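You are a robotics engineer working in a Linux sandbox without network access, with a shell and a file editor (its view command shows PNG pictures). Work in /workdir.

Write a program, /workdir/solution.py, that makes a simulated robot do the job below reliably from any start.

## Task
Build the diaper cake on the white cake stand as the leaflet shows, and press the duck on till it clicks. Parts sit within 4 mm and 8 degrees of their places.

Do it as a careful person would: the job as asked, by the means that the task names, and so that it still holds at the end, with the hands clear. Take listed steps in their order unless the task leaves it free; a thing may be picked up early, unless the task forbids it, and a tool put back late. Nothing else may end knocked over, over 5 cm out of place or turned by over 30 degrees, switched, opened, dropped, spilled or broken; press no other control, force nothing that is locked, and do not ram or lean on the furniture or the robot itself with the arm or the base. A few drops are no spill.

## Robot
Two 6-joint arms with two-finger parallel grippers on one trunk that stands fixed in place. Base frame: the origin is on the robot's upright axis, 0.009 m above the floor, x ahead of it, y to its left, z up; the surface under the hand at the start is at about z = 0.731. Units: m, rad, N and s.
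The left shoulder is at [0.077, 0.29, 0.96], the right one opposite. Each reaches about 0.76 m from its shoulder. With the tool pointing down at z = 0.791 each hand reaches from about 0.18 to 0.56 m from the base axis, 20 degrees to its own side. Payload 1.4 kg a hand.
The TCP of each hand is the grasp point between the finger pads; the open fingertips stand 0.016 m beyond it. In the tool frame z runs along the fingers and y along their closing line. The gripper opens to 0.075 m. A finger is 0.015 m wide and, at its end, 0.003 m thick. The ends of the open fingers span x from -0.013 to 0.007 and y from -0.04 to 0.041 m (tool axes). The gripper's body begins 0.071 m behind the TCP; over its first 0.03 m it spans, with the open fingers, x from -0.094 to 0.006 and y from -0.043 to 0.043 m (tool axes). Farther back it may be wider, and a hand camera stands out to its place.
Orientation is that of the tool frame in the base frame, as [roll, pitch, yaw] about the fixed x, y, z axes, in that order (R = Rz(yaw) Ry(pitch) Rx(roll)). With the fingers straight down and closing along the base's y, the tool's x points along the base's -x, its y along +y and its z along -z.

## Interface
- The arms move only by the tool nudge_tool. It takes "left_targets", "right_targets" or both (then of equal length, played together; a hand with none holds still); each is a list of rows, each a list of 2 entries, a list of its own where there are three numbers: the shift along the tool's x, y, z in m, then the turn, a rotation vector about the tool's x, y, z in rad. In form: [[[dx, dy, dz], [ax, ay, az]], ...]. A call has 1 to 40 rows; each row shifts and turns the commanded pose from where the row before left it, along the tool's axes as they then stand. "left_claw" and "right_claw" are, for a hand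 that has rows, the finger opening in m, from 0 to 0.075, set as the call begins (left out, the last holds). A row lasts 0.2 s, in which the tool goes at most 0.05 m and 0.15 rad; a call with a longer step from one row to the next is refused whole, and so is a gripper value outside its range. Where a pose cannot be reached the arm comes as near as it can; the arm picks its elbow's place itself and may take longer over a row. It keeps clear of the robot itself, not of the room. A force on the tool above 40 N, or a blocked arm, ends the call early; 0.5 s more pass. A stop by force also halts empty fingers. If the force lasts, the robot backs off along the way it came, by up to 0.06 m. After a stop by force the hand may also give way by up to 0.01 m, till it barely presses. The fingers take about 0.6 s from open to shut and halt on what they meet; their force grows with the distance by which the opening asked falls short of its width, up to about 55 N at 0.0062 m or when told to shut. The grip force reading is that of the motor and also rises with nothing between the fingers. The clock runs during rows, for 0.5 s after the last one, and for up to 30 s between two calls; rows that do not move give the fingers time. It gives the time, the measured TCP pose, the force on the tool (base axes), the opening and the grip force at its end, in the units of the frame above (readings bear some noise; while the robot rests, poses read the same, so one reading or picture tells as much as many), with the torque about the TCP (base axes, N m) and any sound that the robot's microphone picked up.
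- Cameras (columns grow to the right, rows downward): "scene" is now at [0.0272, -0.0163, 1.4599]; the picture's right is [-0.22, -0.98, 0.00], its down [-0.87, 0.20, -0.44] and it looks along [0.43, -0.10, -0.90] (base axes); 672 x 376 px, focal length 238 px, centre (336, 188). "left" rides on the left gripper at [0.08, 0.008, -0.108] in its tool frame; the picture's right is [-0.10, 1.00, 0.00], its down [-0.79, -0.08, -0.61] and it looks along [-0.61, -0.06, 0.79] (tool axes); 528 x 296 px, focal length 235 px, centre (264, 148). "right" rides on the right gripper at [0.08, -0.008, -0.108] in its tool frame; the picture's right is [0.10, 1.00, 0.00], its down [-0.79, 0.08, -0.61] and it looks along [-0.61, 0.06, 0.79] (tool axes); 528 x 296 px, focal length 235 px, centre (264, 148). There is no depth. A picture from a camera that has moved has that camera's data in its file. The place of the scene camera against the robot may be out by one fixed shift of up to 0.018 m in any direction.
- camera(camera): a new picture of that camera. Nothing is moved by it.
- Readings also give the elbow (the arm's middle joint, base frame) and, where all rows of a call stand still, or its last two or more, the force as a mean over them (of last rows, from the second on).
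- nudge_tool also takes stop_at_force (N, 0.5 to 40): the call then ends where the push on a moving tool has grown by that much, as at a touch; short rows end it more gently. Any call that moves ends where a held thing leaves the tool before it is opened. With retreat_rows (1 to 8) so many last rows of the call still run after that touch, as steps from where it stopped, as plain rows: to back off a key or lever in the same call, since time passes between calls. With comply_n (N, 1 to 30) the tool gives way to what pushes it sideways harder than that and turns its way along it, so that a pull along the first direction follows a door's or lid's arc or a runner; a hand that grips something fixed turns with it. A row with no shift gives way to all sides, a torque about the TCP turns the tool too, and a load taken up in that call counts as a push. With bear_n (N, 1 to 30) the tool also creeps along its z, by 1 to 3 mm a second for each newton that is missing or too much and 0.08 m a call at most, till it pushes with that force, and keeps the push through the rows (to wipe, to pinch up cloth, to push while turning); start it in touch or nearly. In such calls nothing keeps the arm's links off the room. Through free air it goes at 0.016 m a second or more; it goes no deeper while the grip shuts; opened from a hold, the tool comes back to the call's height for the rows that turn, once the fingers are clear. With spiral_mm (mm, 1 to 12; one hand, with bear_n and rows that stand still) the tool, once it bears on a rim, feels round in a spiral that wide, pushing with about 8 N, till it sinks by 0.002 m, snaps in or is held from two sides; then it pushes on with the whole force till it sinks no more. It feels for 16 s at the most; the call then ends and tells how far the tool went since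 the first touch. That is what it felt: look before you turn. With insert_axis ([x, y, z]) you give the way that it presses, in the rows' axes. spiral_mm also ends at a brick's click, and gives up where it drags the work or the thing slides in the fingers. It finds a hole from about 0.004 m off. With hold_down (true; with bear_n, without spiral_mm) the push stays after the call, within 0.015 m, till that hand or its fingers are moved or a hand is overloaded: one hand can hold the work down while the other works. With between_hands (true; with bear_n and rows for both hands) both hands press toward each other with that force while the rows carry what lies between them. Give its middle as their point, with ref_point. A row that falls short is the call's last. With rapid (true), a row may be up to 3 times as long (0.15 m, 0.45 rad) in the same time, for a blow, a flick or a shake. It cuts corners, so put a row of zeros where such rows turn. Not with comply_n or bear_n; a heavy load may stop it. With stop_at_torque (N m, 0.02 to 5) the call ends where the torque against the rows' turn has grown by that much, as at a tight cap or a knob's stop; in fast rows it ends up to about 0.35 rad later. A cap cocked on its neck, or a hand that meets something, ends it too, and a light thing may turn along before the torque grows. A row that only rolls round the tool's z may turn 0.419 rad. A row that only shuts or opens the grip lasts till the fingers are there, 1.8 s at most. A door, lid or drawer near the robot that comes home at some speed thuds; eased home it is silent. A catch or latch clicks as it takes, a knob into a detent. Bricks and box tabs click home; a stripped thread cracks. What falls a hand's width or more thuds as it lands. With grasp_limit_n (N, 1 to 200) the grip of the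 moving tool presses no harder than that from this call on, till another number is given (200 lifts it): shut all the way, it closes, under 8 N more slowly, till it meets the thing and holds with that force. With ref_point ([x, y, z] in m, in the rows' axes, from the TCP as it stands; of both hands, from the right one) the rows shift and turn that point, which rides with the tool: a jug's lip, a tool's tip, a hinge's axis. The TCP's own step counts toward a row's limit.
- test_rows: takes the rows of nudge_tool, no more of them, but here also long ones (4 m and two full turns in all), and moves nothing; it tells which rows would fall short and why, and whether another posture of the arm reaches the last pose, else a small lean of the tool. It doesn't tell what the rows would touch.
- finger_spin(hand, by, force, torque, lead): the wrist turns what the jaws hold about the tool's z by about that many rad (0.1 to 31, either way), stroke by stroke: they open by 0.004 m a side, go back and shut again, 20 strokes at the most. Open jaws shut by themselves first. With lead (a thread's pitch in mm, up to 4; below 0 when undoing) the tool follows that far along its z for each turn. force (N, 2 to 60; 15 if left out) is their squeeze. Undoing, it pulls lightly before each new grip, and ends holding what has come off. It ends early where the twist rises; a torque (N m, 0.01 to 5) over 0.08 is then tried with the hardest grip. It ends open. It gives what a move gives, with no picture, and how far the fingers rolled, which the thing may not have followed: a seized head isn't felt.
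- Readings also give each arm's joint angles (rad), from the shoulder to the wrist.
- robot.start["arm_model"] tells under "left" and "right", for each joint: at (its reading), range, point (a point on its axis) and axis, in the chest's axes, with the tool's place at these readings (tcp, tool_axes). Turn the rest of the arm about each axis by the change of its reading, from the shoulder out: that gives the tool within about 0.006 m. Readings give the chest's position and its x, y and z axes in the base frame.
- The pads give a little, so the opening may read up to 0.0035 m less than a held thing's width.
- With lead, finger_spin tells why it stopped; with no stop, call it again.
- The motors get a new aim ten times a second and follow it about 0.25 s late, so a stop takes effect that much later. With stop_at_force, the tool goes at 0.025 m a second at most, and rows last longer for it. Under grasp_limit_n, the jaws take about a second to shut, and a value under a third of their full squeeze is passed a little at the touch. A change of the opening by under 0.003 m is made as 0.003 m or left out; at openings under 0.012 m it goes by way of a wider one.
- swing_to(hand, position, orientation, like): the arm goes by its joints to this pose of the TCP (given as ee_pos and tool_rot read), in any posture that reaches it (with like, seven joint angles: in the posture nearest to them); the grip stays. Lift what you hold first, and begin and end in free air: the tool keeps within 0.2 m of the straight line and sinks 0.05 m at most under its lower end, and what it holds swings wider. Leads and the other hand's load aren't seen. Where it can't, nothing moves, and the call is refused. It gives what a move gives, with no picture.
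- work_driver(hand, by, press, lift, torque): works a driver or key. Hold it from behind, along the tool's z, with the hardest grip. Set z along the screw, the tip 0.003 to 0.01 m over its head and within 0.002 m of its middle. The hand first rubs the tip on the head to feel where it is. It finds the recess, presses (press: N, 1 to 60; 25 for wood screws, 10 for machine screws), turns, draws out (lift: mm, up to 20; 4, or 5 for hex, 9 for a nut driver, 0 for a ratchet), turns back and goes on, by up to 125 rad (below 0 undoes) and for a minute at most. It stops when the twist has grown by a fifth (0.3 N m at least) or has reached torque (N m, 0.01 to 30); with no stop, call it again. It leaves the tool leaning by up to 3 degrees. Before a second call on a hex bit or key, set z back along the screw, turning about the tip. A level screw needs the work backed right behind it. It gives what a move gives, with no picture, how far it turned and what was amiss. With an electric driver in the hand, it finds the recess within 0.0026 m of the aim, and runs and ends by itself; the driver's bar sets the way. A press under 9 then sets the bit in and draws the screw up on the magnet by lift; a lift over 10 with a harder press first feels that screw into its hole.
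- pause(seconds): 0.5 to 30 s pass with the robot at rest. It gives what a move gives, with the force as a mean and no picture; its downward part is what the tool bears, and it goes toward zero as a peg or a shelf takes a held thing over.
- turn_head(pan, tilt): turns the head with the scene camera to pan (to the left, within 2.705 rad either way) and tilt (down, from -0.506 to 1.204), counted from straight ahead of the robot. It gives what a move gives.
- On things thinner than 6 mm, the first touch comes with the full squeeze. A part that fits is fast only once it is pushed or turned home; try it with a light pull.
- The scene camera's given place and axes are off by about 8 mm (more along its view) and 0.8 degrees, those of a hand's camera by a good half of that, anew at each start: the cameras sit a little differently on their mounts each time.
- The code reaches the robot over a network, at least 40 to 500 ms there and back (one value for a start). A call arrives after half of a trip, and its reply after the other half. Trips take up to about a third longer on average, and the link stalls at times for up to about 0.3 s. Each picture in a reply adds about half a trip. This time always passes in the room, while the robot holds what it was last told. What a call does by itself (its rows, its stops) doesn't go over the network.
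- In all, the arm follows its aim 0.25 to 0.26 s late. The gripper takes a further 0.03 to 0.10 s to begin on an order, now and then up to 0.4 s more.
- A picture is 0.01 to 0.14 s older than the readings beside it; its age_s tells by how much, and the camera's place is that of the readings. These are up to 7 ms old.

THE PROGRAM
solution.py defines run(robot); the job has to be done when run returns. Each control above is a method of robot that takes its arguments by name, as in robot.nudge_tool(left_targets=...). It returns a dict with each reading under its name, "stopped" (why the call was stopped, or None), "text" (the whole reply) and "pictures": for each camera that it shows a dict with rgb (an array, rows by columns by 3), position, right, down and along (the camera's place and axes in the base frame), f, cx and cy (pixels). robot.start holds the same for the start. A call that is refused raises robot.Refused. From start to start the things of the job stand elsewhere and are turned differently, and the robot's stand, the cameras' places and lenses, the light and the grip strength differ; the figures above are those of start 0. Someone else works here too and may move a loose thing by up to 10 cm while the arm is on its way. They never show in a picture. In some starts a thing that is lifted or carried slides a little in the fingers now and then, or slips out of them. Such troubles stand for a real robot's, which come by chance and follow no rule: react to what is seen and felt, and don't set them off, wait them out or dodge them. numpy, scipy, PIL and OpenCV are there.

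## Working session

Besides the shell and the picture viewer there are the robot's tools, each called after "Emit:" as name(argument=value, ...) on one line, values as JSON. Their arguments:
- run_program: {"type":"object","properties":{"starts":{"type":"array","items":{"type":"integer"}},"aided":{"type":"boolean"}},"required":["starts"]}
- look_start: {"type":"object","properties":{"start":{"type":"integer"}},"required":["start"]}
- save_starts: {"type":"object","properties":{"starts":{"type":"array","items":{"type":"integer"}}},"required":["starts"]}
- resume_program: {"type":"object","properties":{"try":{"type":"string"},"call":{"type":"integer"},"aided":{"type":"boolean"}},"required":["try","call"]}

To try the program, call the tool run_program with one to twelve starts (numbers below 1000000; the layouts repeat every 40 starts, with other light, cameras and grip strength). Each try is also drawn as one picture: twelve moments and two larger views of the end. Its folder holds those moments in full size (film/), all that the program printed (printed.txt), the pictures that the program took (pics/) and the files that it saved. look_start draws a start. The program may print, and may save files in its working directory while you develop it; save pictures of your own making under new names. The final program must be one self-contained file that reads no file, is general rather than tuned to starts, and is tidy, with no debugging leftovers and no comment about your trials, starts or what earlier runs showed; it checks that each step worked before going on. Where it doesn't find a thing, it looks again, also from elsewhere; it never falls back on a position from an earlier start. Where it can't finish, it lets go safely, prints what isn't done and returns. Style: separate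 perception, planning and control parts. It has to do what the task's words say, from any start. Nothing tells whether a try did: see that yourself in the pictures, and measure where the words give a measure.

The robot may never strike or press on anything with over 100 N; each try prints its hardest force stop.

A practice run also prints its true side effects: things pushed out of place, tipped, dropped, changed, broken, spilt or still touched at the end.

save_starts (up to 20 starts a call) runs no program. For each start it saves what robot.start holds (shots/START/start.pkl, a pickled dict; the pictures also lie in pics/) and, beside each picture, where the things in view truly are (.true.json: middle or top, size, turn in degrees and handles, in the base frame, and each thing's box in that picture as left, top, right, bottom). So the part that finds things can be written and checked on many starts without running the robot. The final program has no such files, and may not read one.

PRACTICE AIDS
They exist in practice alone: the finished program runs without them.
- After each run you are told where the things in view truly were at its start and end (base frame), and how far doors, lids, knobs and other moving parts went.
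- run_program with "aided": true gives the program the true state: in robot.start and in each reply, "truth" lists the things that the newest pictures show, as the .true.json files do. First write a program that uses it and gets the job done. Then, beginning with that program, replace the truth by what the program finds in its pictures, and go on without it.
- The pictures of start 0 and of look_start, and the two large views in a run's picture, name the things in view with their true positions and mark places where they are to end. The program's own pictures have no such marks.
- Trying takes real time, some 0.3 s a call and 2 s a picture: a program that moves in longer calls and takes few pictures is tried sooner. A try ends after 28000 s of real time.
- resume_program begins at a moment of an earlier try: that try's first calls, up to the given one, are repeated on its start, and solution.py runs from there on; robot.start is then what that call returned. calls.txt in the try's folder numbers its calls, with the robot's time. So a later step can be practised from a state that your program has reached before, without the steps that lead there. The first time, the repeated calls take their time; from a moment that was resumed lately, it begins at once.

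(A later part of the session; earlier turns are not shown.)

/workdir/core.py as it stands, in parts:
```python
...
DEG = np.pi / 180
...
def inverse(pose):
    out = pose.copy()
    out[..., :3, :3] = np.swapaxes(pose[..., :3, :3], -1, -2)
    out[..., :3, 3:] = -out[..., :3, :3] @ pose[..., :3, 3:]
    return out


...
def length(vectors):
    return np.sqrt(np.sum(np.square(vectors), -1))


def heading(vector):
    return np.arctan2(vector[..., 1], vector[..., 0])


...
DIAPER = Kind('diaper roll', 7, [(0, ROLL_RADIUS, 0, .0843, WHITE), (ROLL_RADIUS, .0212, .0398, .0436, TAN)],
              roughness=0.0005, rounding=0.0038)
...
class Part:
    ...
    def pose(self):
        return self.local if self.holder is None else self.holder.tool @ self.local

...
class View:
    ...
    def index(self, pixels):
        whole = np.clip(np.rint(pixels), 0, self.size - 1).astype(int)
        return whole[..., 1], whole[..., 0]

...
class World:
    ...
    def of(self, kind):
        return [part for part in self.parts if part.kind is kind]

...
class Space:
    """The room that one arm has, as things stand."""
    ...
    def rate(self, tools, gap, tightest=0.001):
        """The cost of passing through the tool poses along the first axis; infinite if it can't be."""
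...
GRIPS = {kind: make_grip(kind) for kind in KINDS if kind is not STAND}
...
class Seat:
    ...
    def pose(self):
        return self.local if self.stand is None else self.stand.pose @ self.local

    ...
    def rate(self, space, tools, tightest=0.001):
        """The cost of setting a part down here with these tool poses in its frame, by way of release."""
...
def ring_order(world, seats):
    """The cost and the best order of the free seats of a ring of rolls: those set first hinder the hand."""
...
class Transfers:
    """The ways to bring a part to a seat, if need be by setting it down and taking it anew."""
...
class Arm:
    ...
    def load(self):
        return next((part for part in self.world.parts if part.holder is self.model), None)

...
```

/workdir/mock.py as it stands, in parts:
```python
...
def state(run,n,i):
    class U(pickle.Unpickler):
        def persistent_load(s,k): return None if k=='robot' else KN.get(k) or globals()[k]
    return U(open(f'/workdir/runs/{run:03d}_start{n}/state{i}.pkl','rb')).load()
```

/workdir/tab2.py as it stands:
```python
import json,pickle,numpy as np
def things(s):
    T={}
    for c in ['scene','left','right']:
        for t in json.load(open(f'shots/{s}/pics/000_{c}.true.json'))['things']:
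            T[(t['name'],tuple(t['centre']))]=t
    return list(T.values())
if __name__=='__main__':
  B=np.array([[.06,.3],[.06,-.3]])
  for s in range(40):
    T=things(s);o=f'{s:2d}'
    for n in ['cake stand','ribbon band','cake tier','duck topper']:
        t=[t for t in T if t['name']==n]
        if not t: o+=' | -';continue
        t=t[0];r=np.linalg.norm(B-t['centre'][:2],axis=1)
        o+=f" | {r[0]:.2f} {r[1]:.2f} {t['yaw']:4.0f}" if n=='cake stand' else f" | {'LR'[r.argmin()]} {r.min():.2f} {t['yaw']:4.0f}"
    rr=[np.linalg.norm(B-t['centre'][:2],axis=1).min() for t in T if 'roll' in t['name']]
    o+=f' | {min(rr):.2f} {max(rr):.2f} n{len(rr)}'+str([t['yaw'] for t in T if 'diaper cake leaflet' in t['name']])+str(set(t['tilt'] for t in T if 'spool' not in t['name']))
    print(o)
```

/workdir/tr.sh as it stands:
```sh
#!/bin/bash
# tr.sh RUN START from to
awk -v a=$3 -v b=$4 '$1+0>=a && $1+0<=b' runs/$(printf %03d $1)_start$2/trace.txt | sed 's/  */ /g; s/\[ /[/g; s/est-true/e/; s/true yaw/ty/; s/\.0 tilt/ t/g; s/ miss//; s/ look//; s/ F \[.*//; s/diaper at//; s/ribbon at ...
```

```bash
cd /workdir && cat src/p4_control.py; cat dbg.py e7.py mock.py; grep -E "BOW|FAILED|RELEASED|PICK|!!" runs/021_start30/trace.txt | cut -c1-220
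```

```text
# ======================================================================================
# Control: friction makes each joint trail its aim, so the aim leads by what was last needed.
# ======================================================================================

class Arm:
    PLAY = np.array([.004, .012, .011, .008, .007, .006])
    STIFFNESS = np.array([80, 80, 80, 11, 10, 10])  # N m per rad
    ROW_SHIFT, ROW_TURN, MOST_ROWS = 0.048, 0.145, 32

    def __init__(self, world, side):
        self.world, self.side, self.model = world, side, world.arms[side]
        self.aim, self.wanted = self.model.joints.copy(), self.model.joints.copy()
        self.way = np.ones(6, int)  # the way that each joint was last driven
        self.moved = np.zeros(6, bool)  # the joints that the last move drove
        self.lead = np.array([0 * self.PLAY, self.PLAY, -self.PLAY])  # by way, then by joint
        self.reply = world.robot.start

    @staticmethod
    def steps(path):
        tools = link_frames(np.asarray(path))[:, 6]
        moves = inverse(tools[:-1]) @ tools[1:]
        return np.stack([moves[:, :3, 3], rotation_vector(moves)], 1)

    def row_counts(self, path):
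        return (length(self.steps(path)) / [self.ROW_SHIFT, self.ROW_TURN]).max(1)

    def send(self, aims, claw=None, rest=0, **options):
        """Drives the aim through these joint angles. Tells whether the call ran to its end."""
        path = [self.aim]
        for aim in aims:
            count = int(1.1 * self.row_counts([path[-1], aim])[0]) + 1
            path += list(np.linspace(path[-1], aim, count + 1)[1:])
        path += [path[-1]] * rest
        if claw is not None:
            options[self.side + '_claw'] = float(np.clip(claw, 0, WIDE_OPEN))
        for first in range(0, len(path) - 1, self.MOST_ROWS):
            stretch = path[first:first + self.MOST_ROWS + 1]
            options[self.side + '_targets'] = self.steps(stretch).round(7).tolist()
            self.reply = self.world.robot.nudge_tool(**options)
            self.world.read(self.reply)
            self.aim = stretch[-1]
            if self.reply['stopped'] or any('out of reach' in key for key in self.reply):
                self.wanted = self.model.joints.copy()
                self.aim = self.wanted + (0 if self.reply['stopped'] else self.lead[self.way, range(6)])
                return False
        return True

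    def drive(self, path, free=True, **options):
        """Takes the joints through these angles, one row each. In free air it learns the leads."""
        aims, turning_point = [], self.model.joints
        moved = np.zeros(6, bool)
        for joints in path:
            going = abs(joints - turning_point) > .003
            self.way = np.where(going, np.sign(joints - turning_point), self.way).astype(int)
            turning_point, moved = np.where(going, joints, turning_point), moved | going
            aims.append(np.where(moved, joints + self.lead[self.way, range(6)], self.aim))
        self.wanted, self.moved = np.array(path[-1]), moved
        done = self.send(np.clip(aims, JOINT_LOW - .005, JOINT_HIGH + .005), **options)
        self.model.slack = self.way.astype(float)
        if done and free:
            self.learn()
        return done

    def learn(self):
        teachable = self.moved & (self.aim > JOINT_LOW) & (self.aim < JOINT_HIGH)
        self.lead[self.way, range(6)] += .6 * teachable * np.clip(self.wanted - self.model.joints, -.02, .02)
        self.lead = self.lead.clip(-.045, .045)

    def follow(self, corners, pace=1.0, **options):
        """Goes along straight lines in joint space, easing in and out."""
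        corners = np.vstack([self.model.joints, corners])
        dense = np.vstack([corners[:1]] + [np.linspace(a, b, 9)[1:] for a, b in zip(corners, corners[1:])])
        covered_rows = np.r_[0, np.cumsum(self.row_counts(dense) + 1e-9)]
        count = int(covered_rows[-1] / (.8 * pace)) + 3
        speeds = np.minimum(np.minimum(np.arange(count), np.arange(count)[::-1]) + .7, 2.5)
        marks = np.cumsum(speeds) / speeds.sum() * covered_rows[-1]
        return self.drive(np.transpose([np.interp(marks, covered_rows, column) for column in dense.T]), **options)

    @property
    def load(self):
        return next((part for part in self.world.parts if part.holder is self.model), None)

    def check(self, done):
        why = self.reply['stopped'] or 'out of reach'
        for part in self.world.parts:
            if part.holder and ('left the tool' in why or part.holder.gap < GRIPS[part.kind].held[0]):
                part.lose()
                raise Slipped(f'the {part.kind.name} has slipped out of the fingers')
        if not done:
            raise self.setback(f'the {self.side} arm did not get there: {why}')

    def setback(self, why):
        """A failure, whose posture later plans will avoid."""
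        self.model.setbacks.append(self.model.joints)
        return Failed(why)

    def travel(self, goal, **options):
        """Goes to these joint angles, clear of everything. Tells whether there was a way."""
        path = Space(self.world, self.model, with_other_arm=True, with_load=True).path(goal)
        if path is not None:
            self.check(self.follow(path, .7 if self.load else 1, **options))
        return path is not None

    def park(self):
        goal = park_joints(self.side)
        if abs(goal - self.model.joints).max() > .1 and not self.travel(goal):
            raise Failed(f'the {self.side} arm finds no way back')

    def glide(self, tool, step=0.007, start=None, **options):
        """Moves the tool along a straight line to this pose."""
        start = self.model.tool if start is None else start
        move = np.r_[tool[:3, 3] - start[:3, 3], rotation_vector(tool @ inverse(start))]
        count = int(max(length(move[:3]), .12 * length(move[3:])) / step) + 1
        tools = np.array([displaced(start, share * move) for share in np.linspace(0, 1, count + 1)[1:]])
        self.check(self.drive(self.model.solve(tools, self.way_between(start, tool)), **options))

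    def way_between(self, start, end):
        change = self.model.solve(end) - self.model.solve(start)
        return np.where(abs(change) > .003, np.sign(change), self.way)

    def miss(self, tool, point=(0, 0, 0)):
        """How far a point that rides with the tool is from where this tool pose would have it."""
        return ((self.model.tool - tool) @ np.r_[point, 1])[:3]

    def settle(self, tool, tolerance, point=(0, 0, 0), upright_weight=0.5, tries=8):
        """Runs up to the pose, each joint the way it turns for going down, till the tool is there."""
        way = self.way_between(tool, shift(z=-.03) @ tool)
        joints = self.model.solve(tool, way)
        for attempt in range(tries):
            near = length(self.miss(tool, point) * [1, 1, upright_weight]) < tolerance * (1 + .1 * attempt)
            if near and (self.way == way)[1:4].all():
                break
            self.check(self.drive([joints - back * way * self.PLAY for back in (1, 1, .6, .25, 0)]))

    def lower(self, tool, depth):
        """Goes straight down from this pose in ever shorter stages, until something holds the tool up.
        Tells how far above the end it has stayed."""
        lead = self.lead.copy()
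        for left in (.085, .06, .036, .018, .008, .003, 0):
            if left < depth - .004 or not left:
                goal = shift(z=left - depth) @ tool
                self.glide(goal, min(.005, .0015 + left / 8), free=False)
                for _ in range(2):
                    if self.miss(goal)[Z] > (.005 if left else .0025):
                        self.learn()
                        self.glide(goal, .002, free=False)
                if self.miss(goal)[Z] > .005:
                    break
                if left:
                    self.learn()
        short = self.miss(shift(z=-depth) @ tool)[Z]
        if short > .003:
            self.lead = lead
        return short

    def feel_round(self):
        """Circles ever wider with a light push down. Tells whether the tool has sunk."""
        start = self.model.tool
        for radius in (.0012, .002, .0028, .0036, .0045):
            spiral = circle(radius * np.minimum(np.arange(1, 15) / 3, 1), -.007, np.arange(14) * 30 * DEG)
            self.check(self.drive(self.model.solve(shift(*np.vstack([spiral, [0, 0, -.007]]).T) @ start), free=False))
            if self.miss(start)[Z] < -.0035:
                return True
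        return False

    def push_down(self, point, forces):
        """Presses a point of the tool straight down, harder and harder, and eases off again: each
        joint is wound up like a spring by its share of the load. It ends at the duck's click."""
        frames, relaxed = self.model.frames(self.model.joints), self.aim
        axes = frames[range(6), :3, JOINT_AXES]
        wind_up = -np.cross(axes, carry(frames[6], point[None]) - frames[:6, :3, 3])[:, Z] / self.STIFFNESS
        for force in forces:
            done = self.send(np.linspace(self.aim, relaxed + force * wind_up, 5)[1:], rest=2)
            if self.world.clicked or not done or length(self.miss(frames[6], point)) > .012:
                break
        self.check(self.send(np.linspace(self.aim, relaxed, 9)[1:], rest=1))

    def grip(self, opening, force=200):
        self.check(self.send([], claw=opening, rest=1, grasp_limit_n=force))
import pickle, time, traceback
np.set_printoptions(precision=1, suppress=True, linewidth=200)
REC = None
def say(*a):
    with open('trace.txt', 'a') as f: print(len(REC.log), *a, file=f)
class Recorder:
    def __init__(self, robot):
        global REC; REC = self
        self.r = robot; self.start = robot.start; self.Refused = robot.Refused; self.log = []; self.looks = []; self.truth = robot.start.get('truth') or []; self.t0 = time.time()
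    def __getattr__(self, name):
        def call(**kw):
            out = getattr(self.r, name)(**kw)
            self.log.append((name, kw, {k: v for k, v in out.items() if k != 'pictures'}))
            if name == 'camera': self.truth = out.get('truth') or []
            else:
                odd = {k: v for k, v in out.items() if v and not k.startswith(('left_', 'right_', 'chest', 'head')) and 'joints allow' not in k and k not in ('time', 'text', 'truth', 'pictures')}
                if odd: say('   !!', odd)
            return out
        return call
    def save(self):
        pickle.dump((self.log, self.looks), open('log.pkl', 'wb'))
def versus(w, p):
    """estimate minus truth, both counted from the stand (mm)"""
    T = [t for t in REC.truth if t['name'] == p.kind.name]; S = [t for t in REC.truth if t['name'] == 'cake stand']
    if S: REC.stand = S[0]
    if p.anchor is None or not T or not w.of(STAND) or 'stand' not in vars(REC): return ''
    mine = p.middle - w.of(STAND)[0].pose[:3, 3]
    bow = lambda t: circle({BAND: .003, TIER: .001}.get(p.kind, 0), 0, t['yaw'] * DEG + BOW)
    d = [mine - (np.array(t['centre']) - bow(t) - REC.stand['centre'] + [0, 0, .105]) for t in T]; i = int(np.argmin(length(np.array(d))))
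    return f"est-true {d[i] * 1e3} true yaw {T[i]['yaw']} tilt {T[i]['tilt']}"
def state(w, p):
    if not w.of(STAND): return ''
    P = p.pose
    return f"{p.kind.name[:6]} at {(p.middle - w.of(STAND)[0].pose[:3, 3]) * 1e3} yaw {heading(P[:3, 0]) / DEG:.0f} tilt {np.arccos(min(1, P[2, 2])) / DEG:.1f} {versus(w, p)}"
def hook(cls, name, before=None, after=None):
    f = getattr(cls, name)
    def g(self, *a, **k):
        if before: before(self, *a, **k)
        out = f(self, *a, **k)
        if after: after(self, out, *a, **k)
        return out
    setattr(cls, name, g)
FOCUS = [None]
def _fit(w, sup, view, *a, **k):
    REC.looks.append((len(REC.log), view.name, view.pose, np.packbits(view.hidden > 0), [(p.kind.name, p.pose) for p in w.parts], REC.truth))
    p = FOCUS[0]; n = sum(a for a, b in sup.values())
    say('  look', view.name, f'all {n} {sum(a * b for a, b in sup.values()) / max(n, 1):.2f}', f'part {sup[p][0]} {sup[p][1]:.2f} ' + state(w, p) if p in sup else '')
hook(World, 'look', after=lambda w, v, *a, **k: _fit(w, v.support, v))
hook(World, 'search', after=lambda w, o, v: _fit(w, {}, v))
hook(World, 'gone', after=lambda w, out, v: out and say('  GONE', [(p.kind.name, p.middle.round(2).tolist(), np.round(presence(v, (p.kind, p.pose), w.shapes()), 2).tolist()) for p in out]))
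def _pick(b, arm, part, grasp, *a, **k):
    FOCUS[0] = part; t = part.pose @ grasp
    say('PICK', arm.side, part.kind.name, (part.middle * 1e3).round(), f'pitch {np.arccos(-t[2, 2]) / DEG:.0f} q {arm.model.solve(t)} t={time.time() - REC.t0:.0f} cpu={time.process_time():.0f}')
hook(Builder, 'pick', before=_pick)
hook(Builder, 'place', before=lambda b, arm, part, seat, *a, **k: say('PLACE', 'cake' if seat.stand else 'table', seat.local[:3, 3] * 1e3, f'yaw {heading(seat.local[:3, 0]) / DEG:.0f}'))
hook(Arm, 'glide', after=lambda a, o, tool, *x, **k: say('  glide miss', a.miss(tool) * 1e3, f'z {tool[2, 3] * 1e3:.0f} F', a.reply[a.side + '_contact_force']))
hook(Arm, 'settle', after=lambda a, o, tool, tol, point=(0, 0, 0), *x, **k: say('  settle miss', a.miss(tool, point) * 1e3))
hook(Arm, 'grip', after=lambda a, o, *x, **k: say('  grip', x, a.model.gap, a.reply[a.side + '_grip_force']))

def is_start(robot, *ns):
    return any(np.allclose(robot.start['left_ee_pos'], STARTS[n], atol=.002) for n in ns)
STARTS = {0: [0.307, 0.1274, 0.9614], 1: [0.3026, 0.1376, 0.9666], 2: [0.3509, 0.178, 0.9632], 3: [0.3135, 0.1035, 0.9729], 4: [0.2886, 0.4181, 0.9773], 5: [0.3081, 0.2437, 0.9685], 6: [0.2879, 0.4307, 0.9701], 7: [0.3322, 0.2762, 1.0135], 8: [0.3037, 0.1369, 0.9677], 9: [0.2924, 0.4145, 0.9806], 10: [0.2771, 0.4424, 1.009], 11: [0.285, 0.1733, 0.9989], 12: [0.2827, 0.4364, 0.9729], 13: [0.3094, 0.1296, 1.0093], 14: [0.2848, 0.2748, 1.0123], 15: [0.2708, 0.4468, 0.97], 16: [0.3001, 0.1568, 1.0289], 17: [0.2801, 0.3952, 1.0083], 18: [0.2553, 0.0965, 1.0135], 19: [0.2843, 0.4319, 1.0102], 20: [0.3254, 0.2233, 0.972], 21: [0.3207, 0.0874, 0.9637], 22: [0.3239, 0.2233, 1.004], 23: [0.3266, 0.2247, 1.0005], 24: [0.1979, 0.5214, 0.9652], 25: [0.3225, 0.2254, 1.0025], 26: [0.3553, 0.2547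, 0.9686], 27: [0.3538, 0.2511, 0.9629], 28: [0.3291, 0.218, 0.975], 29: [0.2672, 0.0659, 0.9772], 30: [0.2785, 0.4409, 1.0092], 31: [0.3212, 0.2299, 0.9664], 32: [0.3369, 0.252, 0.9645], 33: [0.3465, 0.1894, 0.9623], 34: [0.2968, 0.1505, 0.9689], 35: [0.264, 0.4669, 1.0064], 36: [0.2951, 0.4074, 0.9601], 37: [0.3246, 0.2234, 0.986], 38: [0.3341, 0.2078, 0.973], 39: [0.3052, 0.1323, 0.9696]}
_init = Failed.__init__
B = []
def dump():
    class P(pickle.Pickler):
        def persistent_id(s, o):
            if o is REC: return 'robot'
            if isinstance(o, Kind): return o.name
            if isinstance(o, type) and globals().get(o.__name__) is o: return o.__name__
    if len(B) < 5:
        B.append(0)
        with open(f'state{len(REC.log)}.pkl', 'wb') as f: P(f).dump(B[0])
Failed.__init__ = lambda s, *a: (say('FAILED', *a), dump(), _init(s, *a))[2]
hook(Builder, 'inspect', after=lambda b, o, p: p.kind not in ROLLS and say('BOW', p.oriented, state(b.world, p)))
hook(Builder, 'release', after=lambda b, o, arm, part, seat, c: say('RELEASED', f'misfit {seat.misfit(part):.2f}', state(b.world, part)))
_work = Builder.work
def work(b):
    try: _work(b)
    except Failed: raise
    except Exception: say('FAILED', traceback.format_exc()); raise
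Builder.work = work
MOST_SETBACKS = 7
def run(robot):
    robot = Recorder(robot)
    B.append(Builder(robot)); B[0].build()
    robot.camera(camera='scene')
    robot.save()
from tools import *
from tab2 import things
class Still:
    Refused=KeyError
    def __init__(s,n): s.start=pickle.load(open(f'shots/{n}/start.pkl','rb'))
    def camera(s,camera): return s.start
def mock(n):
    w=World(Still(n));v=w.picture('scene');w.room=v.room=Room(v)
    for t in things(n):
        if t['name'] in KN:
            k=KN[t['name']];p=[q for q in w.missing if q.kind is k][0];p.put(shift(*t['centre'][:2])@turn(Z,t['yaw']*DEG)@(DUCK_LYING if k is DUCK else np.eye(4)),on_table(.003))
    w.fit(v,8);w.room.map_clutter(w.shapes())
    for h,a in w.arms.items(): a.joints=park_joints(h)
    return w
def restored(run,n,i):
    from ov import load
    get,L,log=load(run,n);v,sh,T=get(i);w=mock(n)
    for p in w.parts: p.lose()
    for k,P in sh: [q for q in w.missing if q.kind is k][0].put(P)
    if v.name=='scene': w.room=Room(v);w.room.map_clutter(w.shapes())
    return w,v
def state(run,n,i):
    class U(pickle.Unpickler):
        def persistent_load(s,k): return None if k=='robot' else KN.get(k) or globals()[k]
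    return U(open(f'/workdir/runs/{run:03d}_start{n}/state{i}.pkl','rb')).load()
55 BOW True ribbon at [ 12.8 248.3  22.9] yaw -96 tilt 0.0 est-true [-2.2  0.6 -0.1] true yaw -97.0 tilt 0
55 PICK right ribbon band [574. 112.  23.] pitch 52 q [ 0.6  1.2  1.  -0.  -0.  -0.1] t=386 cpu=66
130 RELEASED misfit 0.18 ribbon at [ 0.4  0.6 38.9] yaw 173 tilt 0.0 est-true [-0.2  0.6 -0.1] true yaw 173.0 tilt 0
133 BOW True ribbon at [ 0.5  0.5 38.8] yaw 173 tilt 0.0 est-true [-0.1  0.4 -0.2] true yaw 173.0 tilt 0
133 PICK right diaper roll [441. 116.  42.] pitch 57 q [ 0.8  0.7  1.8 -0.5 -0.  -0. ] t=520 cpu=76
171 RELEASED misfit 0.33 diaper at [ 35.5 -34.2  63.1] yaw 35 tilt 0.0 est-true [ 0.5 -0.2  0.1] true yaw 10.0 tilt 0
171 PICK right diaper roll [407.  18.  42.] pitch 45 q [ 0.8  0.5  2.1 -0.3  0.1  0.1] t=579 cpu=79
221 RELEASED misfit 0.15 diaper at [ -6.4 -49.4  63.1] yaw 13 tilt 0.0 est-true [ 0.6 -0.4  0.1] true yaw 64.0 tilt 0
221 PICK left diaper roll [365. -75.  42.] pitch 67 q [-0.9  0.6  2.3 -1.  -0.1 -0. ] t=649 cpu=86
257 RELEASED misfit 0.32 diaper at [25.3 41.6 63.2] yaw -2 tilt 0.0 est-true [ 0.3 -0.4  0.2] true yaw 127.0 tilt 0
257 PICK right diaper roll [396. 213.  42.] pitch 45 q [1.  1.  1.2 0.1 0.1 0. ] t=698 cpu=89
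294 RELEASED misfit 0.10 diaper at [-42.3 -26.8  63.1] yaw -28 tilt 0.0 est-true [-0.3 -0.8  0.1] true yaw 74.0 tilt 0
294 PICK left diaper roll [587. 262.  42.] pitch 45 q [-0.1  0.7  1.8 -0.1 -0.   0. ] t=754 cpu=93
331 RELEASED misfit 0.85 diaper at [-48.1  19.7  63.2] yaw -29 tilt 0.0 est-true [-0.1 -0.3  0.2] true yaw 36.0 tilt 0
331 PICK left diaper roll [ 513. -115.   63.] pitch 57 q [-0.7  0.9  1.5 -0.2  0.3  0.2] t=804 cpu=95
369 RELEASED misfit 0.58 diaper at [-47.3  18.7  63.2] yaw -29 tilt 0.0 est-true [-0.3 -0.3  0.2] true yaw 40.0 tilt 0
369 PICK left diaper roll [460. 343.  42.] pitch 57 q [ 0.1  0.3  2.6 -0.7 -0.1 -0. ] t=855 cpu=97
413 RELEASED misfit 0.37 diaper at [-17.7  45.4  63.2] yaw 39 tilt 0.0 est-true [0.3 0.4 0.2] true yaw 140.0 tilt 0
416 FAILED no hand can bring the diaper roll to its place
417 FAILED no hand can bring the diaper roll to its place
418 FAILED no hand can bring the diaper roll to its place
419 FAILED no hand can bring the diaper roll to its place
420 FAILED no hand can bring the diaper roll to its place
421 FAILED no hand can bring the diaper roll to its place
422 FAILED no hand can bring the diaper roll to its place
```

```bash
cd /workdir && cat t_ring.py; ls runs/021_start30; cat > t_r30.py <<'E'
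from mock import *
b=state(21,30,416);w=b.world
seats=b.seats[DIAPER]
print(w.stand.pose[:3,3],[ (round(heading(s.pose[:3,3]-w.stand.pose[:3,3])/DEG)) for s in seats])
print([seats.index(p.seat) if p.seat else p.middle for p in w.of(DIAPER)])
print(ring_order(w,seats))
loose=[p for p in w.of(DIAPER) if not p.seat]
free=[s for s in seats if all(p.seat is not s for p in w.parts)]
for m in w.arms.values():
    sp=Space(w,m,without=loose)
    for t in (.001,0,-.001,-.002,-.003):
        c=free[0].rate(sp,GRIPS[DIAPER].tools,t); print(m.side,t,c.min((1,2)))
T=Transfers(w,loose[0]); print(T.take.min((1,2)))
for p in w.of(DIAPER):
    if p.seat: print(seats.index(p.seat),(inverse(p.seat.pose)@p.pose)[:3,3]*1e3)
E
python t_r30.py
```

```text
from mock import *
for n in map(int,sys.argv[1:]):
    w=mock(n);st=w.stand;st.anchor=shift(*st.anchor[:3,3]);t=time.time()
    o=[round(ring_order(w,cake_seats(st,ph)[DIAPER])[0]) for ph in round_angles(10)/7]
    print(n,o,[round(ring_order(w,cake_seats(st,ph)[TERRY])[0]) for ph in round_angles(3)/4],f'{time.time()-t:.0f}s',flush=True)
calls.txt
film
film.png
log.pkl
pics
printed.txt
solution.py
state416.pkl
state417.pkl
state418.pkl
state419.pkl
trace.txt
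[ 0.56 -0.14 -0.  ] [-96, -44, 7, 58, 110, 161, -147]
[5, 4, 0, 3, 6, 1, array([0.47, 0.24, 0.04])]
(np.float64(9.310750653290857), (2,))
left 0.001 [inf inf inf inf inf]
left 0 [inf inf inf inf inf]
left -0.001 [ inf  inf  inf 7.24 7.66]
left -0.002 [ inf  inf  inf 6.27 6.82]
left -0.003 [ inf  inf  inf 5.58 6.22]
right 0.001 [inf inf inf inf inf]
right 0 [ inf  inf  inf 7.77 8.04]
right -0.001 [ inf  inf  inf 6.67 7.15]
right -0.002 [ inf  inf  inf 5.88 6.51]
right -0.003 [ inf  inf  inf 5.32 6.05]
[0.17 0.9 ]
5 [ 0.99 -0.    0.  ]
4 [-0.95  1.49  0.  ]
0 [ 0.14 -0.53  0.  ]
3 [-0.91  0.34  0.  ]
6 [0.13 0.15 0.  ]
1 [-0.82  1.37 -0.  ]
```

```bash
cd /workdir && grep -E "BOW|FAILED|RELEASED|PICK|!!" runs/021_start8/trace.txt | cut -c1-200
```

```text
26 BOW True ribbon at [102.  375.1  22.9] yaw -7 tilt 0.0 est-true [-5.4  3.2 -0.1] true yaw -8.0 tilt 0
26 PICK left ribbon band [647. 286.  23.] pitch 30 q [0.  1.  1.1 0.8 0.5 1.1] t=323 cpu=56
49 RELEASED misfit 0.53 ribbon at [-62.5 538.3  22.9] yaw 110 tilt 0.0 est-true [-6.7  1.3 -0.1] true yaw 111.0 tilt 0
59 BOW True ribbon at [-62.2 538.3  22.9] yaw 112 tilt 0.0 est-true [-6.4  1.4 -0.1] true yaw 111.0 tilt 0
59 PICK left ribbon band [482. 450.  23.] pitch 52 q [ 0.5  0.6  2.3 -0.7  0.2  0.1] t=393 cpu=58
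111 RELEASED misfit 0.14 ribbon at [ 0.2 -0.5 38.8] yaw 72 tilt 0.0 est-true [ 0.  -0.5 -0.2] true yaw 72.0 tilt 0
114 BOW True ribbon at [ 0.2 -0.5 38.8] yaw 73 tilt 0.0 est-true [ 0.1 -0.5 -0.2] true yaw 72.0 tilt 0
114 PICK left diaper roll [660.  88.  42.] pitch 67 q [-0.3  1.   1.6 -0.6  0.1  0. ] t=489 cpu=62
155 RELEASED misfit 0.25 diaper at [48.6  8.6 63.1] yaw -41 tilt 0.0 est-true [0.6 0.6 0.1] true yaw -103.0 tilt 0
155 PICK right diaper roll [345. 299.  42.] pitch 67 q [ 1.1  1.1  1.4 -0.4 -0.  -0. ] t=560 cpu=66
190 RELEASED misfit 0.17 diaper at [ 36.  -33.3  63.2] yaw 38 tilt 0.0 est-true [ 1.  -0.3  0.2] true yaw 27.0 tilt 0
190 PICK right diaper roll [362. 126.  42.] pitch 45 q [ 1.   0.7  1.8 -0.1  0.2  0.1] t=627 cpu=70
228 RELEASED misfit 0.23 diaper at [ -3.9 -48.8  63.2] yaw 26 tilt 0.0 est-true [1.1 0.2 0.2] true yaw 49.0 tilt 0
228 PICK right diaper roll [318.  21.  42.] pitch 45 q [ 0.9  0.4  2.4 -0.3  0.   0. ] t=693 cpu=74
265 RELEASED misfit 0.69 diaper at [-43.3 -27.3  63.2] yaw -45 tilt 0.0 est-true [ 0.7 -0.3  0.2] true yaw -30.0 tilt 0
265 PICK right diaper roll [ 500. -115.   63.] pitch 45 q [0.5 0.5 1.9 0.  0.4 0.4] t=753 cpu=75
302 RELEASED misfit 0.54 diaper at [-41.2 -26.   63.2] yaw -45 tilt 0.0 est-true [ 0.8 -0.   0.2] true yaw -31.0 tilt 0
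302 PICK left diaper roll [433. 117.  42.] pitch 45 q [-0.5  0.4  2.4 -0.4 -0.  -0.1] t=809 cpu=78
352 RELEASED misfit 0.38 diaper at [-47.1  15.5  63.1] yaw -17 tilt 0.0 est-true [-0.1 -0.5  0.1] true yaw 132.0 tilt 0
352 PICK left diaper roll [501. 314.  42.] pitch 57 q [ 0.1  0.5  2.4 -0.7  0.4  0.2] t=892 cpu=80
386 RELEASED misfit 0.25 diaper at [24.4 42.4 63.1] yaw -9 tilt 0.0 est-true [-0.6  1.4  0.1] true yaw -69.0 tilt 0
386 PICK right diaper roll [451. 241.  42.] pitch 57 q [ 0.9  1.1  1.1 -0.   0.   0. ] t=946 cpu=82
434 RELEASED misfit 0.03 diaper at [-19.   45.8  63.1] yaw -7 tilt 0.0 est-true [-0.   0.8  0.1] true yaw 114.0 tilt 0
439 BOW True cake t at [  76.  -232.7   21.6] yaw -140 tilt 0.0 est-true [ 2.4  1.  -0.4] true yaw -141.0 tilt 0
439 PICK right cake tier [ 621. -321.   22.] pitch 30 q [-0.   1.   1.3  0.5  0.4  0.7] t=1027 cpu=86
461 RELEASED misfit 0.45 cake t at [-173.4   77.5   21.7] yaw -0 tilt 0.0 est-true [-1.5 -1.5 -0.3] true yaw -1.0 tilt 0
463 BOW True cake t at [-173.3   77.6   21.7] yaw -0 tilt 0.0 est-true [-1.4 -1.4 -0.3] true yaw -1.0 tilt 0
463 PICK right cake tier [371. -11.  22.] pitch 42 q [1.  0.8 1.7 0.3 0.7 1. ] t=1066 cpu=87
502 RELEASED misfit 0.25 cake t at [ -0.8  -0.6 127.6] yaw 74 tilt 0.0 est-true [ 0.1  0.1 -0.4] true yaw 72.0 tilt 0
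507 BOW True cake t at [ -0.7  -0.4 127.6] yaw 73 tilt 0.0 est-true [ 0.3  0.3 -0.4] true yaw 72.0 tilt 0
507 PICK right terry roll [ 442. -322.   42.] pitch 45 q [-0.   0.3  2.5 -0.4  0.1  0. ] t=1149 cpu=91
557 RELEASED misfit 0.13 terry  at [ 27.6  15.2 152.1] yaw -11 tilt 0.0 est-true [-0.4  0.2  0.1] true yaw 116.0 tilt 0
557 PICK left terry roll [ 365. -254.   42.] pitch 57 q [-1.1  0.9  1.4 -0.3  0.1  0. ] t=1219 cpu=93
595 RELEASED misfit 0.18 terry  at [-15.3  27.7 152.1] yaw -1 tilt 0.0 est-true [-0.3 -0.3  0.1] true yaw -155.0 tilt 0
595 PICK right terry roll [ 333. -474.   42.] pitch 57 q [-0.9  0.3  2.6 -0.2 -0.8 -0.9] t=1277 cpu=95
630 RELEASED misfit 0.24 terry  at [ 15.9 -27.4 152.2] yaw 9 tilt 0.0 est-true [ 0.9 -0.4  0.2] true yaw -113.0 tilt 0
630 PICK right terry roll [ 254. -392.   42.] pitch 45 q [-0.   0.1  2.6  0.5  0.8  1.5] t=1330 cpu=96
664 RELEASED misfit 0.37 terry  at [-25.6 -15.  152.2] yaw 58 tilt 0.0 est-true [0.4 0.  0.2] true yaw 101.0 tilt 0
664 BOW True duck t at [ -41.2 -385.3   17. ] yaw 55 tilt 105.9 est-true [ 2.8 -1.3 -0. ] true yaw 54.0 tilt 107
664 PICK right duck topper [ 504. -474.   17.] pitch 0 q [-0.4  1.1  1.1  1.   0.   1.3] t=1399 cpu=101
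686 RELEASED misfit 0.32 duck t at [-203.2 -157.    17. ] yaw 141 tilt 105.9 est-true [ 1.8 -2.  -0. ] true yaw 140.0 tilt 107
686 BOW True duck t at [-203.2 -157.    17. ] yaw 141 tilt 105.9 est-true [ 1.8 -2.  -0. ] true yaw 140.0 tilt 107
686 PICK right duck topper [ 342. -246.   17.] pitch 17 q [ 0.3  0.8  1.8  0.9  0.1 -0.6] t=1433 cpu=102
722 RELEASED misfit 0.09 duck t at [ -0.1  -0.4 233. ] yaw 75 tilt 0.0 est-true [-0.1 -0.4  0. ] true yaw 74.0 tilt 0
728 BOW True duck t at [ -0.1  -0.2 233. ] yaw 74 tilt 0.0 est-true [-0.1 -0.2 -0. ] true yaw 74.0 tilt 0
747    !! {'heard': 'snap'}
```

```bash
cd /workdir && cat score.py; cat > t_ev.py <<'E'
from tools import *
run,n=int(sys.argv[1]),int(sys.argv[2])
log,L=pickle.load(open(f'runs/{run:03d}_start{n}/log.pkl','rb'))
last=None
for l in L:
    T=l[-1];S=[t for t in T if t['name']=='cake stand']
    if not S: continue
    S=S[0];c=np.array(S['centre']);o=[]
    for t in T:
        d=np.array(t['centre'])-c
        if t['name']=='diaper roll' and length(d[:2])<.07 and d[2]<-.035: o.append((round(heading(d)/DEG),round(length(d[:2])*1e3)))
    b=[t['yaw'] for t in T if t['name']=='ribbon band']
    cur=(sorted(o),b,S['yaw'],S['centre'])
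    if cur!=last and l[0]>int(sys.argv[3]) and l[0]<int(sys.argv[4]): print(l[0],l[1],*cur)
    last=cur
E
python t_ev.py 21 8 260 800 | awk 'NR%2==0' | cut -c1-200 | head -50
```

```text
"""score.py RUN [starts]: true final errors from an aided run's log"""
import pickle,sys,glob,numpy as np
D=np.pi/180
def wrap(a): return (a+180)%360-180
def final(log):
    S=None;rolls={'diaper roll':[],'terry roll':[]};one={}
    for n,kw,o in log:
        T=o.get('truth') or [];s=[t for t in T if t['name']=='cake stand']
        if not s: continue
        S=s[0]
        for t in T:
            d=(np.array(t['centre'])-S['centre'])*1e3+[0,0,105];c=complex(*d[:2])*np.exp(-1j*S['yaw']*D)
            if t['name'] in rolls and abs(c)<65 and abs(d[2]-(63.5 if 'diaper' in t['name'] else 152.5))<6:
                rolls[t['name']]=[r for r in rolls[t['name']] if abs(r[0]-c)>20]+[(c,t['tilt'])]
            elif t['name'] in ('ribbon band','cake tier','duck topper'):
                y=t['yaw']-S['yaw'];one[t['name']]=(c-{'r':-3j,'c':-1j,'d':.7}[t['name'][0]]*np.exp(1j*y*D),d[2]-{'r':39,'c':128,'d':232}[t['name'][0]],y,t['tilt'])
    return rolls,one
def errs(rolls,ph):
    return [np.array([abs(c-r*np.exp(1j*(ph+a+np.arange(n)*360/n)*D)).min() for c,_ in rolls[k]]) for k,r,a,n in (('diaper roll',49.7,90,7),('terry roll',31,45,4))]
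def report(rolls,one):
    if 'ribbon band' not in one: return 'no band'
    b=one['ribbon band'][2];P=b+np.arange(-10,10,.25)
    ph=P[np.argmin([np.sum(np.concatenate(errs(rolls,p)+[[0]])**2) for p in P])];e=errs(rolls,ph)
    return (f"diapers {e[0].round(1)} terry {e[1].round(1)} (by band's turn max {np.concatenate(errs(rolls,b)+[[0]]).max():.1f}) tilt {max([0]+[t for k in rolls for _,t in rolls[k]])} "
      +' '.join(f"{k.split()[k[0]!='d']} {abs(v[0]):.1f}/{v[1]:.0f}/{wrap(v[2]-ph):.0f}°" for k,v in one.items()))
if __name__=='__main__':
    for d in sorted(glob.glob(f'runs/{int(sys.argv[1]):03d}_*'),key=lambda d:int(d.split('start')[1])):
        log,looks=pickle.load(open(d+'/log.pkl','rb'));r=final(log)
        print(d.split('start')[1],report(*r),'snap' if any('snap' in (o.get('heard') or '') for _,_,o in log) else 'NO SNAP')
279 right [(-96, 49), (-43, 48), (9, 49)] [72.0] -94.0 [0.541, -0.095, 0.838]
322 left [(-144, 49), (-95, 50), (-43, 48), (9, 49)] [72.0] -94.0 [0.541, -0.095, 0.838]
337 left [(-144, 49), (-95, 50), (-43, 48), (9, 49)] [71.0] -94.0 [0.541, -0.095, 0.838]
380 left [(-144, 49), (-95, 50), (-43, 48), (8, 49), (60, 48), (161, 50)] [71.0] -94.0 [0.541, -0.095, 0.838]
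407 right [(-144, 49), (-95, 50), (-43, 48), (8, 49), (59, 48), (167, 49)] [71.0] -94.0 [0.541, -0.095, 0.838]
419 right [(-144, 51), (-95, 50), (-43, 48), (8, 49), (59, 48), (169, 52)] [71.0] -94.0 [0.541, -0.095, 0.838]
497 left [(-143, 51), (-95, 50), (-43, 48), (8, 49), (59, 48), (113, 49), (169, 52)] [71.0] -94.0 [0.541, -0.095, 0.838]
526 left [(-143, 51), (-95, 50), (8, 49), (113, 49), (169, 52)] [71.0] -94.0 [0.541, -0.095, 0.838]
576 right [(-143, 51), (-95, 50), (-43, 48), (8, 49), (113, 49), (169, 52)] [71.0] -94.0 [0.541, -0.095, 0.838]
594 left [(-143, 51), (-95, 50), (-43, 48), (8, 49), (113, 49), (169, 52)] [71.0] -94.0 [0.541, -0.095, 0.838]
613 right [(-143, 51), (-95, 50), (113, 49), (169, 52)] [71.0] -94.0 [0.541, -0.095, 0.838]
629 right [(-143, 51), (-95, 50), (113, 49), (169, 52)] [71.0] -94.0 [0.541, -0.095, 0.838]
701 scene [(-94, 51)] [71.0] -94.0 [0.541, -0.095, 0.838]
```

```bash
cd /workdir && ./tr.sh 21 8 386 440 | cut -c1-190; cat ov.py | head -40
```

```text
386 right all 176 1.00 part 14 1.00  [24.4 42.4 63.1] yaw -9 tilt 0.0 e [-0.6 1.4 0.1] ty -69 t 0
386 RELEASED misfit 0.25  [24.4 42.4 63.1] yaw -9 tilt 0.0 e [-0.6 1.4 0.1] ty -69 t 0
386 PICK right diaper roll [451. 241. 42.] pitch 57 q [0.9 1.1 1.1 -0. 0. 0. ] t=946 cpu=82
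389 scene all 354 0.93 part 19 1.00  [-93.7 329.7 42.2] yaw 32 tilt 0.0 e [-3.7 0.7 0.2] ty 154 t 0
390 right all 55 0.99 part 55 0.99  [-93.2 329.8 42.2] yaw 32 tilt 0.0 e [-3.2 0.8 0.2] ty 154 t 0
391 glide [-1. -0.6 -0.9] z 113
392 settle [-0.5 0.8 0.3]
393 glide [-0.7 -0.2 -0.8] z 103
394 glide [-0.6 1.1 -0.5] z 93
395 glide [-0.9 -0. -0.4] z 88
396 glide [-1.5 -0.1 0.6] z 85
397 settle [-0.3 -0.5 -0.1]
398 grip (0, 15) 0.0384 11.2
399 glide [-1.5 -1.3 -13.4] z 114
400 right all 102 1.00 part 102 1.00  [-94.4 328.4 58.5] yaw 33 tilt 0.5 e [-2.4 1.4 -0.5] ty 154 t 1
400 PLACE cake [-17.5 46.5 21. ] yaw 111
403 scene all 110 0.98 part 0 0.00  [-27.9 67.7 124.2] yaw -7 tilt 3.3 e [2.1 0.7 -0.8] ty 115 t 4
404 right all 206 0.99 part 75 0.98  [-27.6 68. 124.2] yaw -7 tilt 3.6 e [2.4 1. -0.8] ty 115 t 4
405 left all 332 0.98 part 2 1.00  [-27.5 68. 124.1] yaw -7 tilt 3.5 e [2.5 1. -0.9] ty 115 t 4
406 glide [-2. -0.2 -7.5] z 163
407 right all 172 0.98 part 75 0.96  [-22. 46.8 113.5] yaw -8 tilt 3.7 e [2. 0.8 -0.5] ty 114 t 3
408 left all 334 0.97 part 1 1.00  [-22.4 46.6 113.5] yaw -8 tilt 3.8 e [1.6 0.6 -0.5] ty 114 t 3
410 settle [-0.4 -0.4 -1.7]
411 glide [-1.2 -0.8 0.6] z 146
412 glide [0.3 -0.9 -0.6] z 128
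413 glide [0.5 -0.4 0.9] z 118
414 glide [0.1 -0.9 1.7] z 113
415 glide [-0.3 -1.5 -2.2] z 110
416 right all 222 0.84 part 34 1.00  [-19.9 45.6 66.4] yaw -8 tilt 3.2 e [2.1 -0.4 -0.6] ty 114 t 3
417 left all 238 0.98 part 1 1.00  [-20.1 45.6 66.4] yaw -8 tilt 3.2 e [1.9 -0.4 -0.6] ty 114 t 3
418 glide [-1.5 -2.6 -4.9] z 163
419 right all 172 0.98 part 74 0.97  [-21.6 44.4 115.8] yaw -7 tilt 3.2 e [1.4 0.4 -0.2] ty 114 t 3
420 left all 337 0.98 part 2 1.00  [-21.9 44.3 115.7] yaw -7 tilt 3.4 e [1.1 0.3 -0.3] ty 114 t 3
422 settle [-0.3 0.1 -1.6]
423 glide [-0.3 -1.3 -0.2] z 146
424 glide [0.6 -1.2 0. ] z 128
425 glide [2.1 -0.5 0.2] z 118
426 glide [0.9 -1. -0.2] z 113
427 glide [0.4 -0.5 1. ] z 110
428 right all 170 0.97 part 40 1.00  [-18.8 46.7 69.2] yaw -7 tilt 3.0 e [1.2 -0.3 -0.8] ty 114 t 2
429 left all 247 0.98 part 2 0.50  [-19. 46.8 69.2] yaw -7 tilt 2.9 e [1. -0.2 -0.8] ty 114 t 2
430 grip (np.float64(0.054000000000000006),) 0.0544 0.1
431 glide [1. 1.4 1. ] z 135
432 glide [-0.5 -0.5 -0.3] z 161
433 right all 86 0.99 part 10 1.00  [-18.7 45.8 63.1] yaw -7 tilt 0.0 e [0.3 0.8 0.1] ty 114 t 0
434 left all 320 0.98 part 1 0.00  [-19. 45.8 63.1] yaw -7 tilt 0.0 e [-0. 0.8 0.1] ty 114 t 0
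434 RELEASED misfit 0.03  [-19. 45.8 63.1] yaw -7 tilt 0.0 e [-0. 0.8 0.1] ty 114 t 0
437 right all 476 0.95 part 16 1.00  [-19.2 45.8 63.1] yaw -7 tilt 0.0 e [-0.2 0.8 0.1] ty 114 t 0
439 right all 434 0.96 part 0 0.00  [-19.2 45.8 63.1] yaw -7 tilt 0.0 e [-0.2 0.8 0.1] ty 114 t 0
439 BOW True  [76. -232.7 21.6] yaw -140 tilt 0.0 e [2.4 1. -0.4] ty -141 t 0
439 PICK right cake tier [621. -321. 22.] pitch 30 q [-0. 1. 1.3 0.5 0.4 0.7] t=1027 cpu=86
"""ov.py RUN START cols k idx...: overlays of logged looks"""
from tools import *
import json,glob
BAL={};ROOM={}
def load(run,s):
    d=glob.glob(f'runs/{int(run):03d}_start{s}')[0];log,looks=pickle.load(open(d+'/log.pkl','rb'));L={}
    for i,name,pose,hid,shapes,truth in looks: L[i]=(name,pose,hid,shapes,truth)
    files=dict(zip([i+1 for i,l in enumerate(log) if l[0]=='camera'][::-1],sorted(glob.glob(d+'/pics/*.png'),key=lambda f:int(f.split('/')[-1].split('_')[0]))[::-1]))
    def get(i):
        name,pose,hid,shapes,truth=L[i];f=files[i][:-4];j=json.load(open(f+'.json'))
        rgb=cv2.imread(f+'.png')[...,::-1]
        v=View(dict(rgb=rgb,f=j.get('f',j.get('focal_px')),cx=rgb.shape[1]/2,cy=rgb.shape[0]/2,right=[1,0,0],down=[0,1,0],along=[0,0,1],position=[0,0,0]),name,BAL.setdefault((d,name),np.zeros(2)),ROOM.get(d))
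        v.pose=pose;v.hidden=np.unpackbits(hid)[:v.hidden.size].reshape(v.hidden.shape)
        return v,[(KN[n],p) for n,p in shapes],truth
    for i in sorted(L)[4::-1]: v,sh,_=get(i)
    ROOM[d]=Room(v);ROOM[d].map_clutter(sh)
    return get,L,log
if __name__=='__main__':
    get,L,log=load(*sys.argv[1:3]);ims=[]
    for i in map(int,sys.argv[5:]):
        v,sh,T=get(i);im=draw(v,sh,float(sys.argv[4]));cv2.putText(im,str(i),(5,20),0,.6,(0,0,255),2);ims.append(im)
    mont.mont(ims,int(sys.argv[3]),'v/a.png')
```

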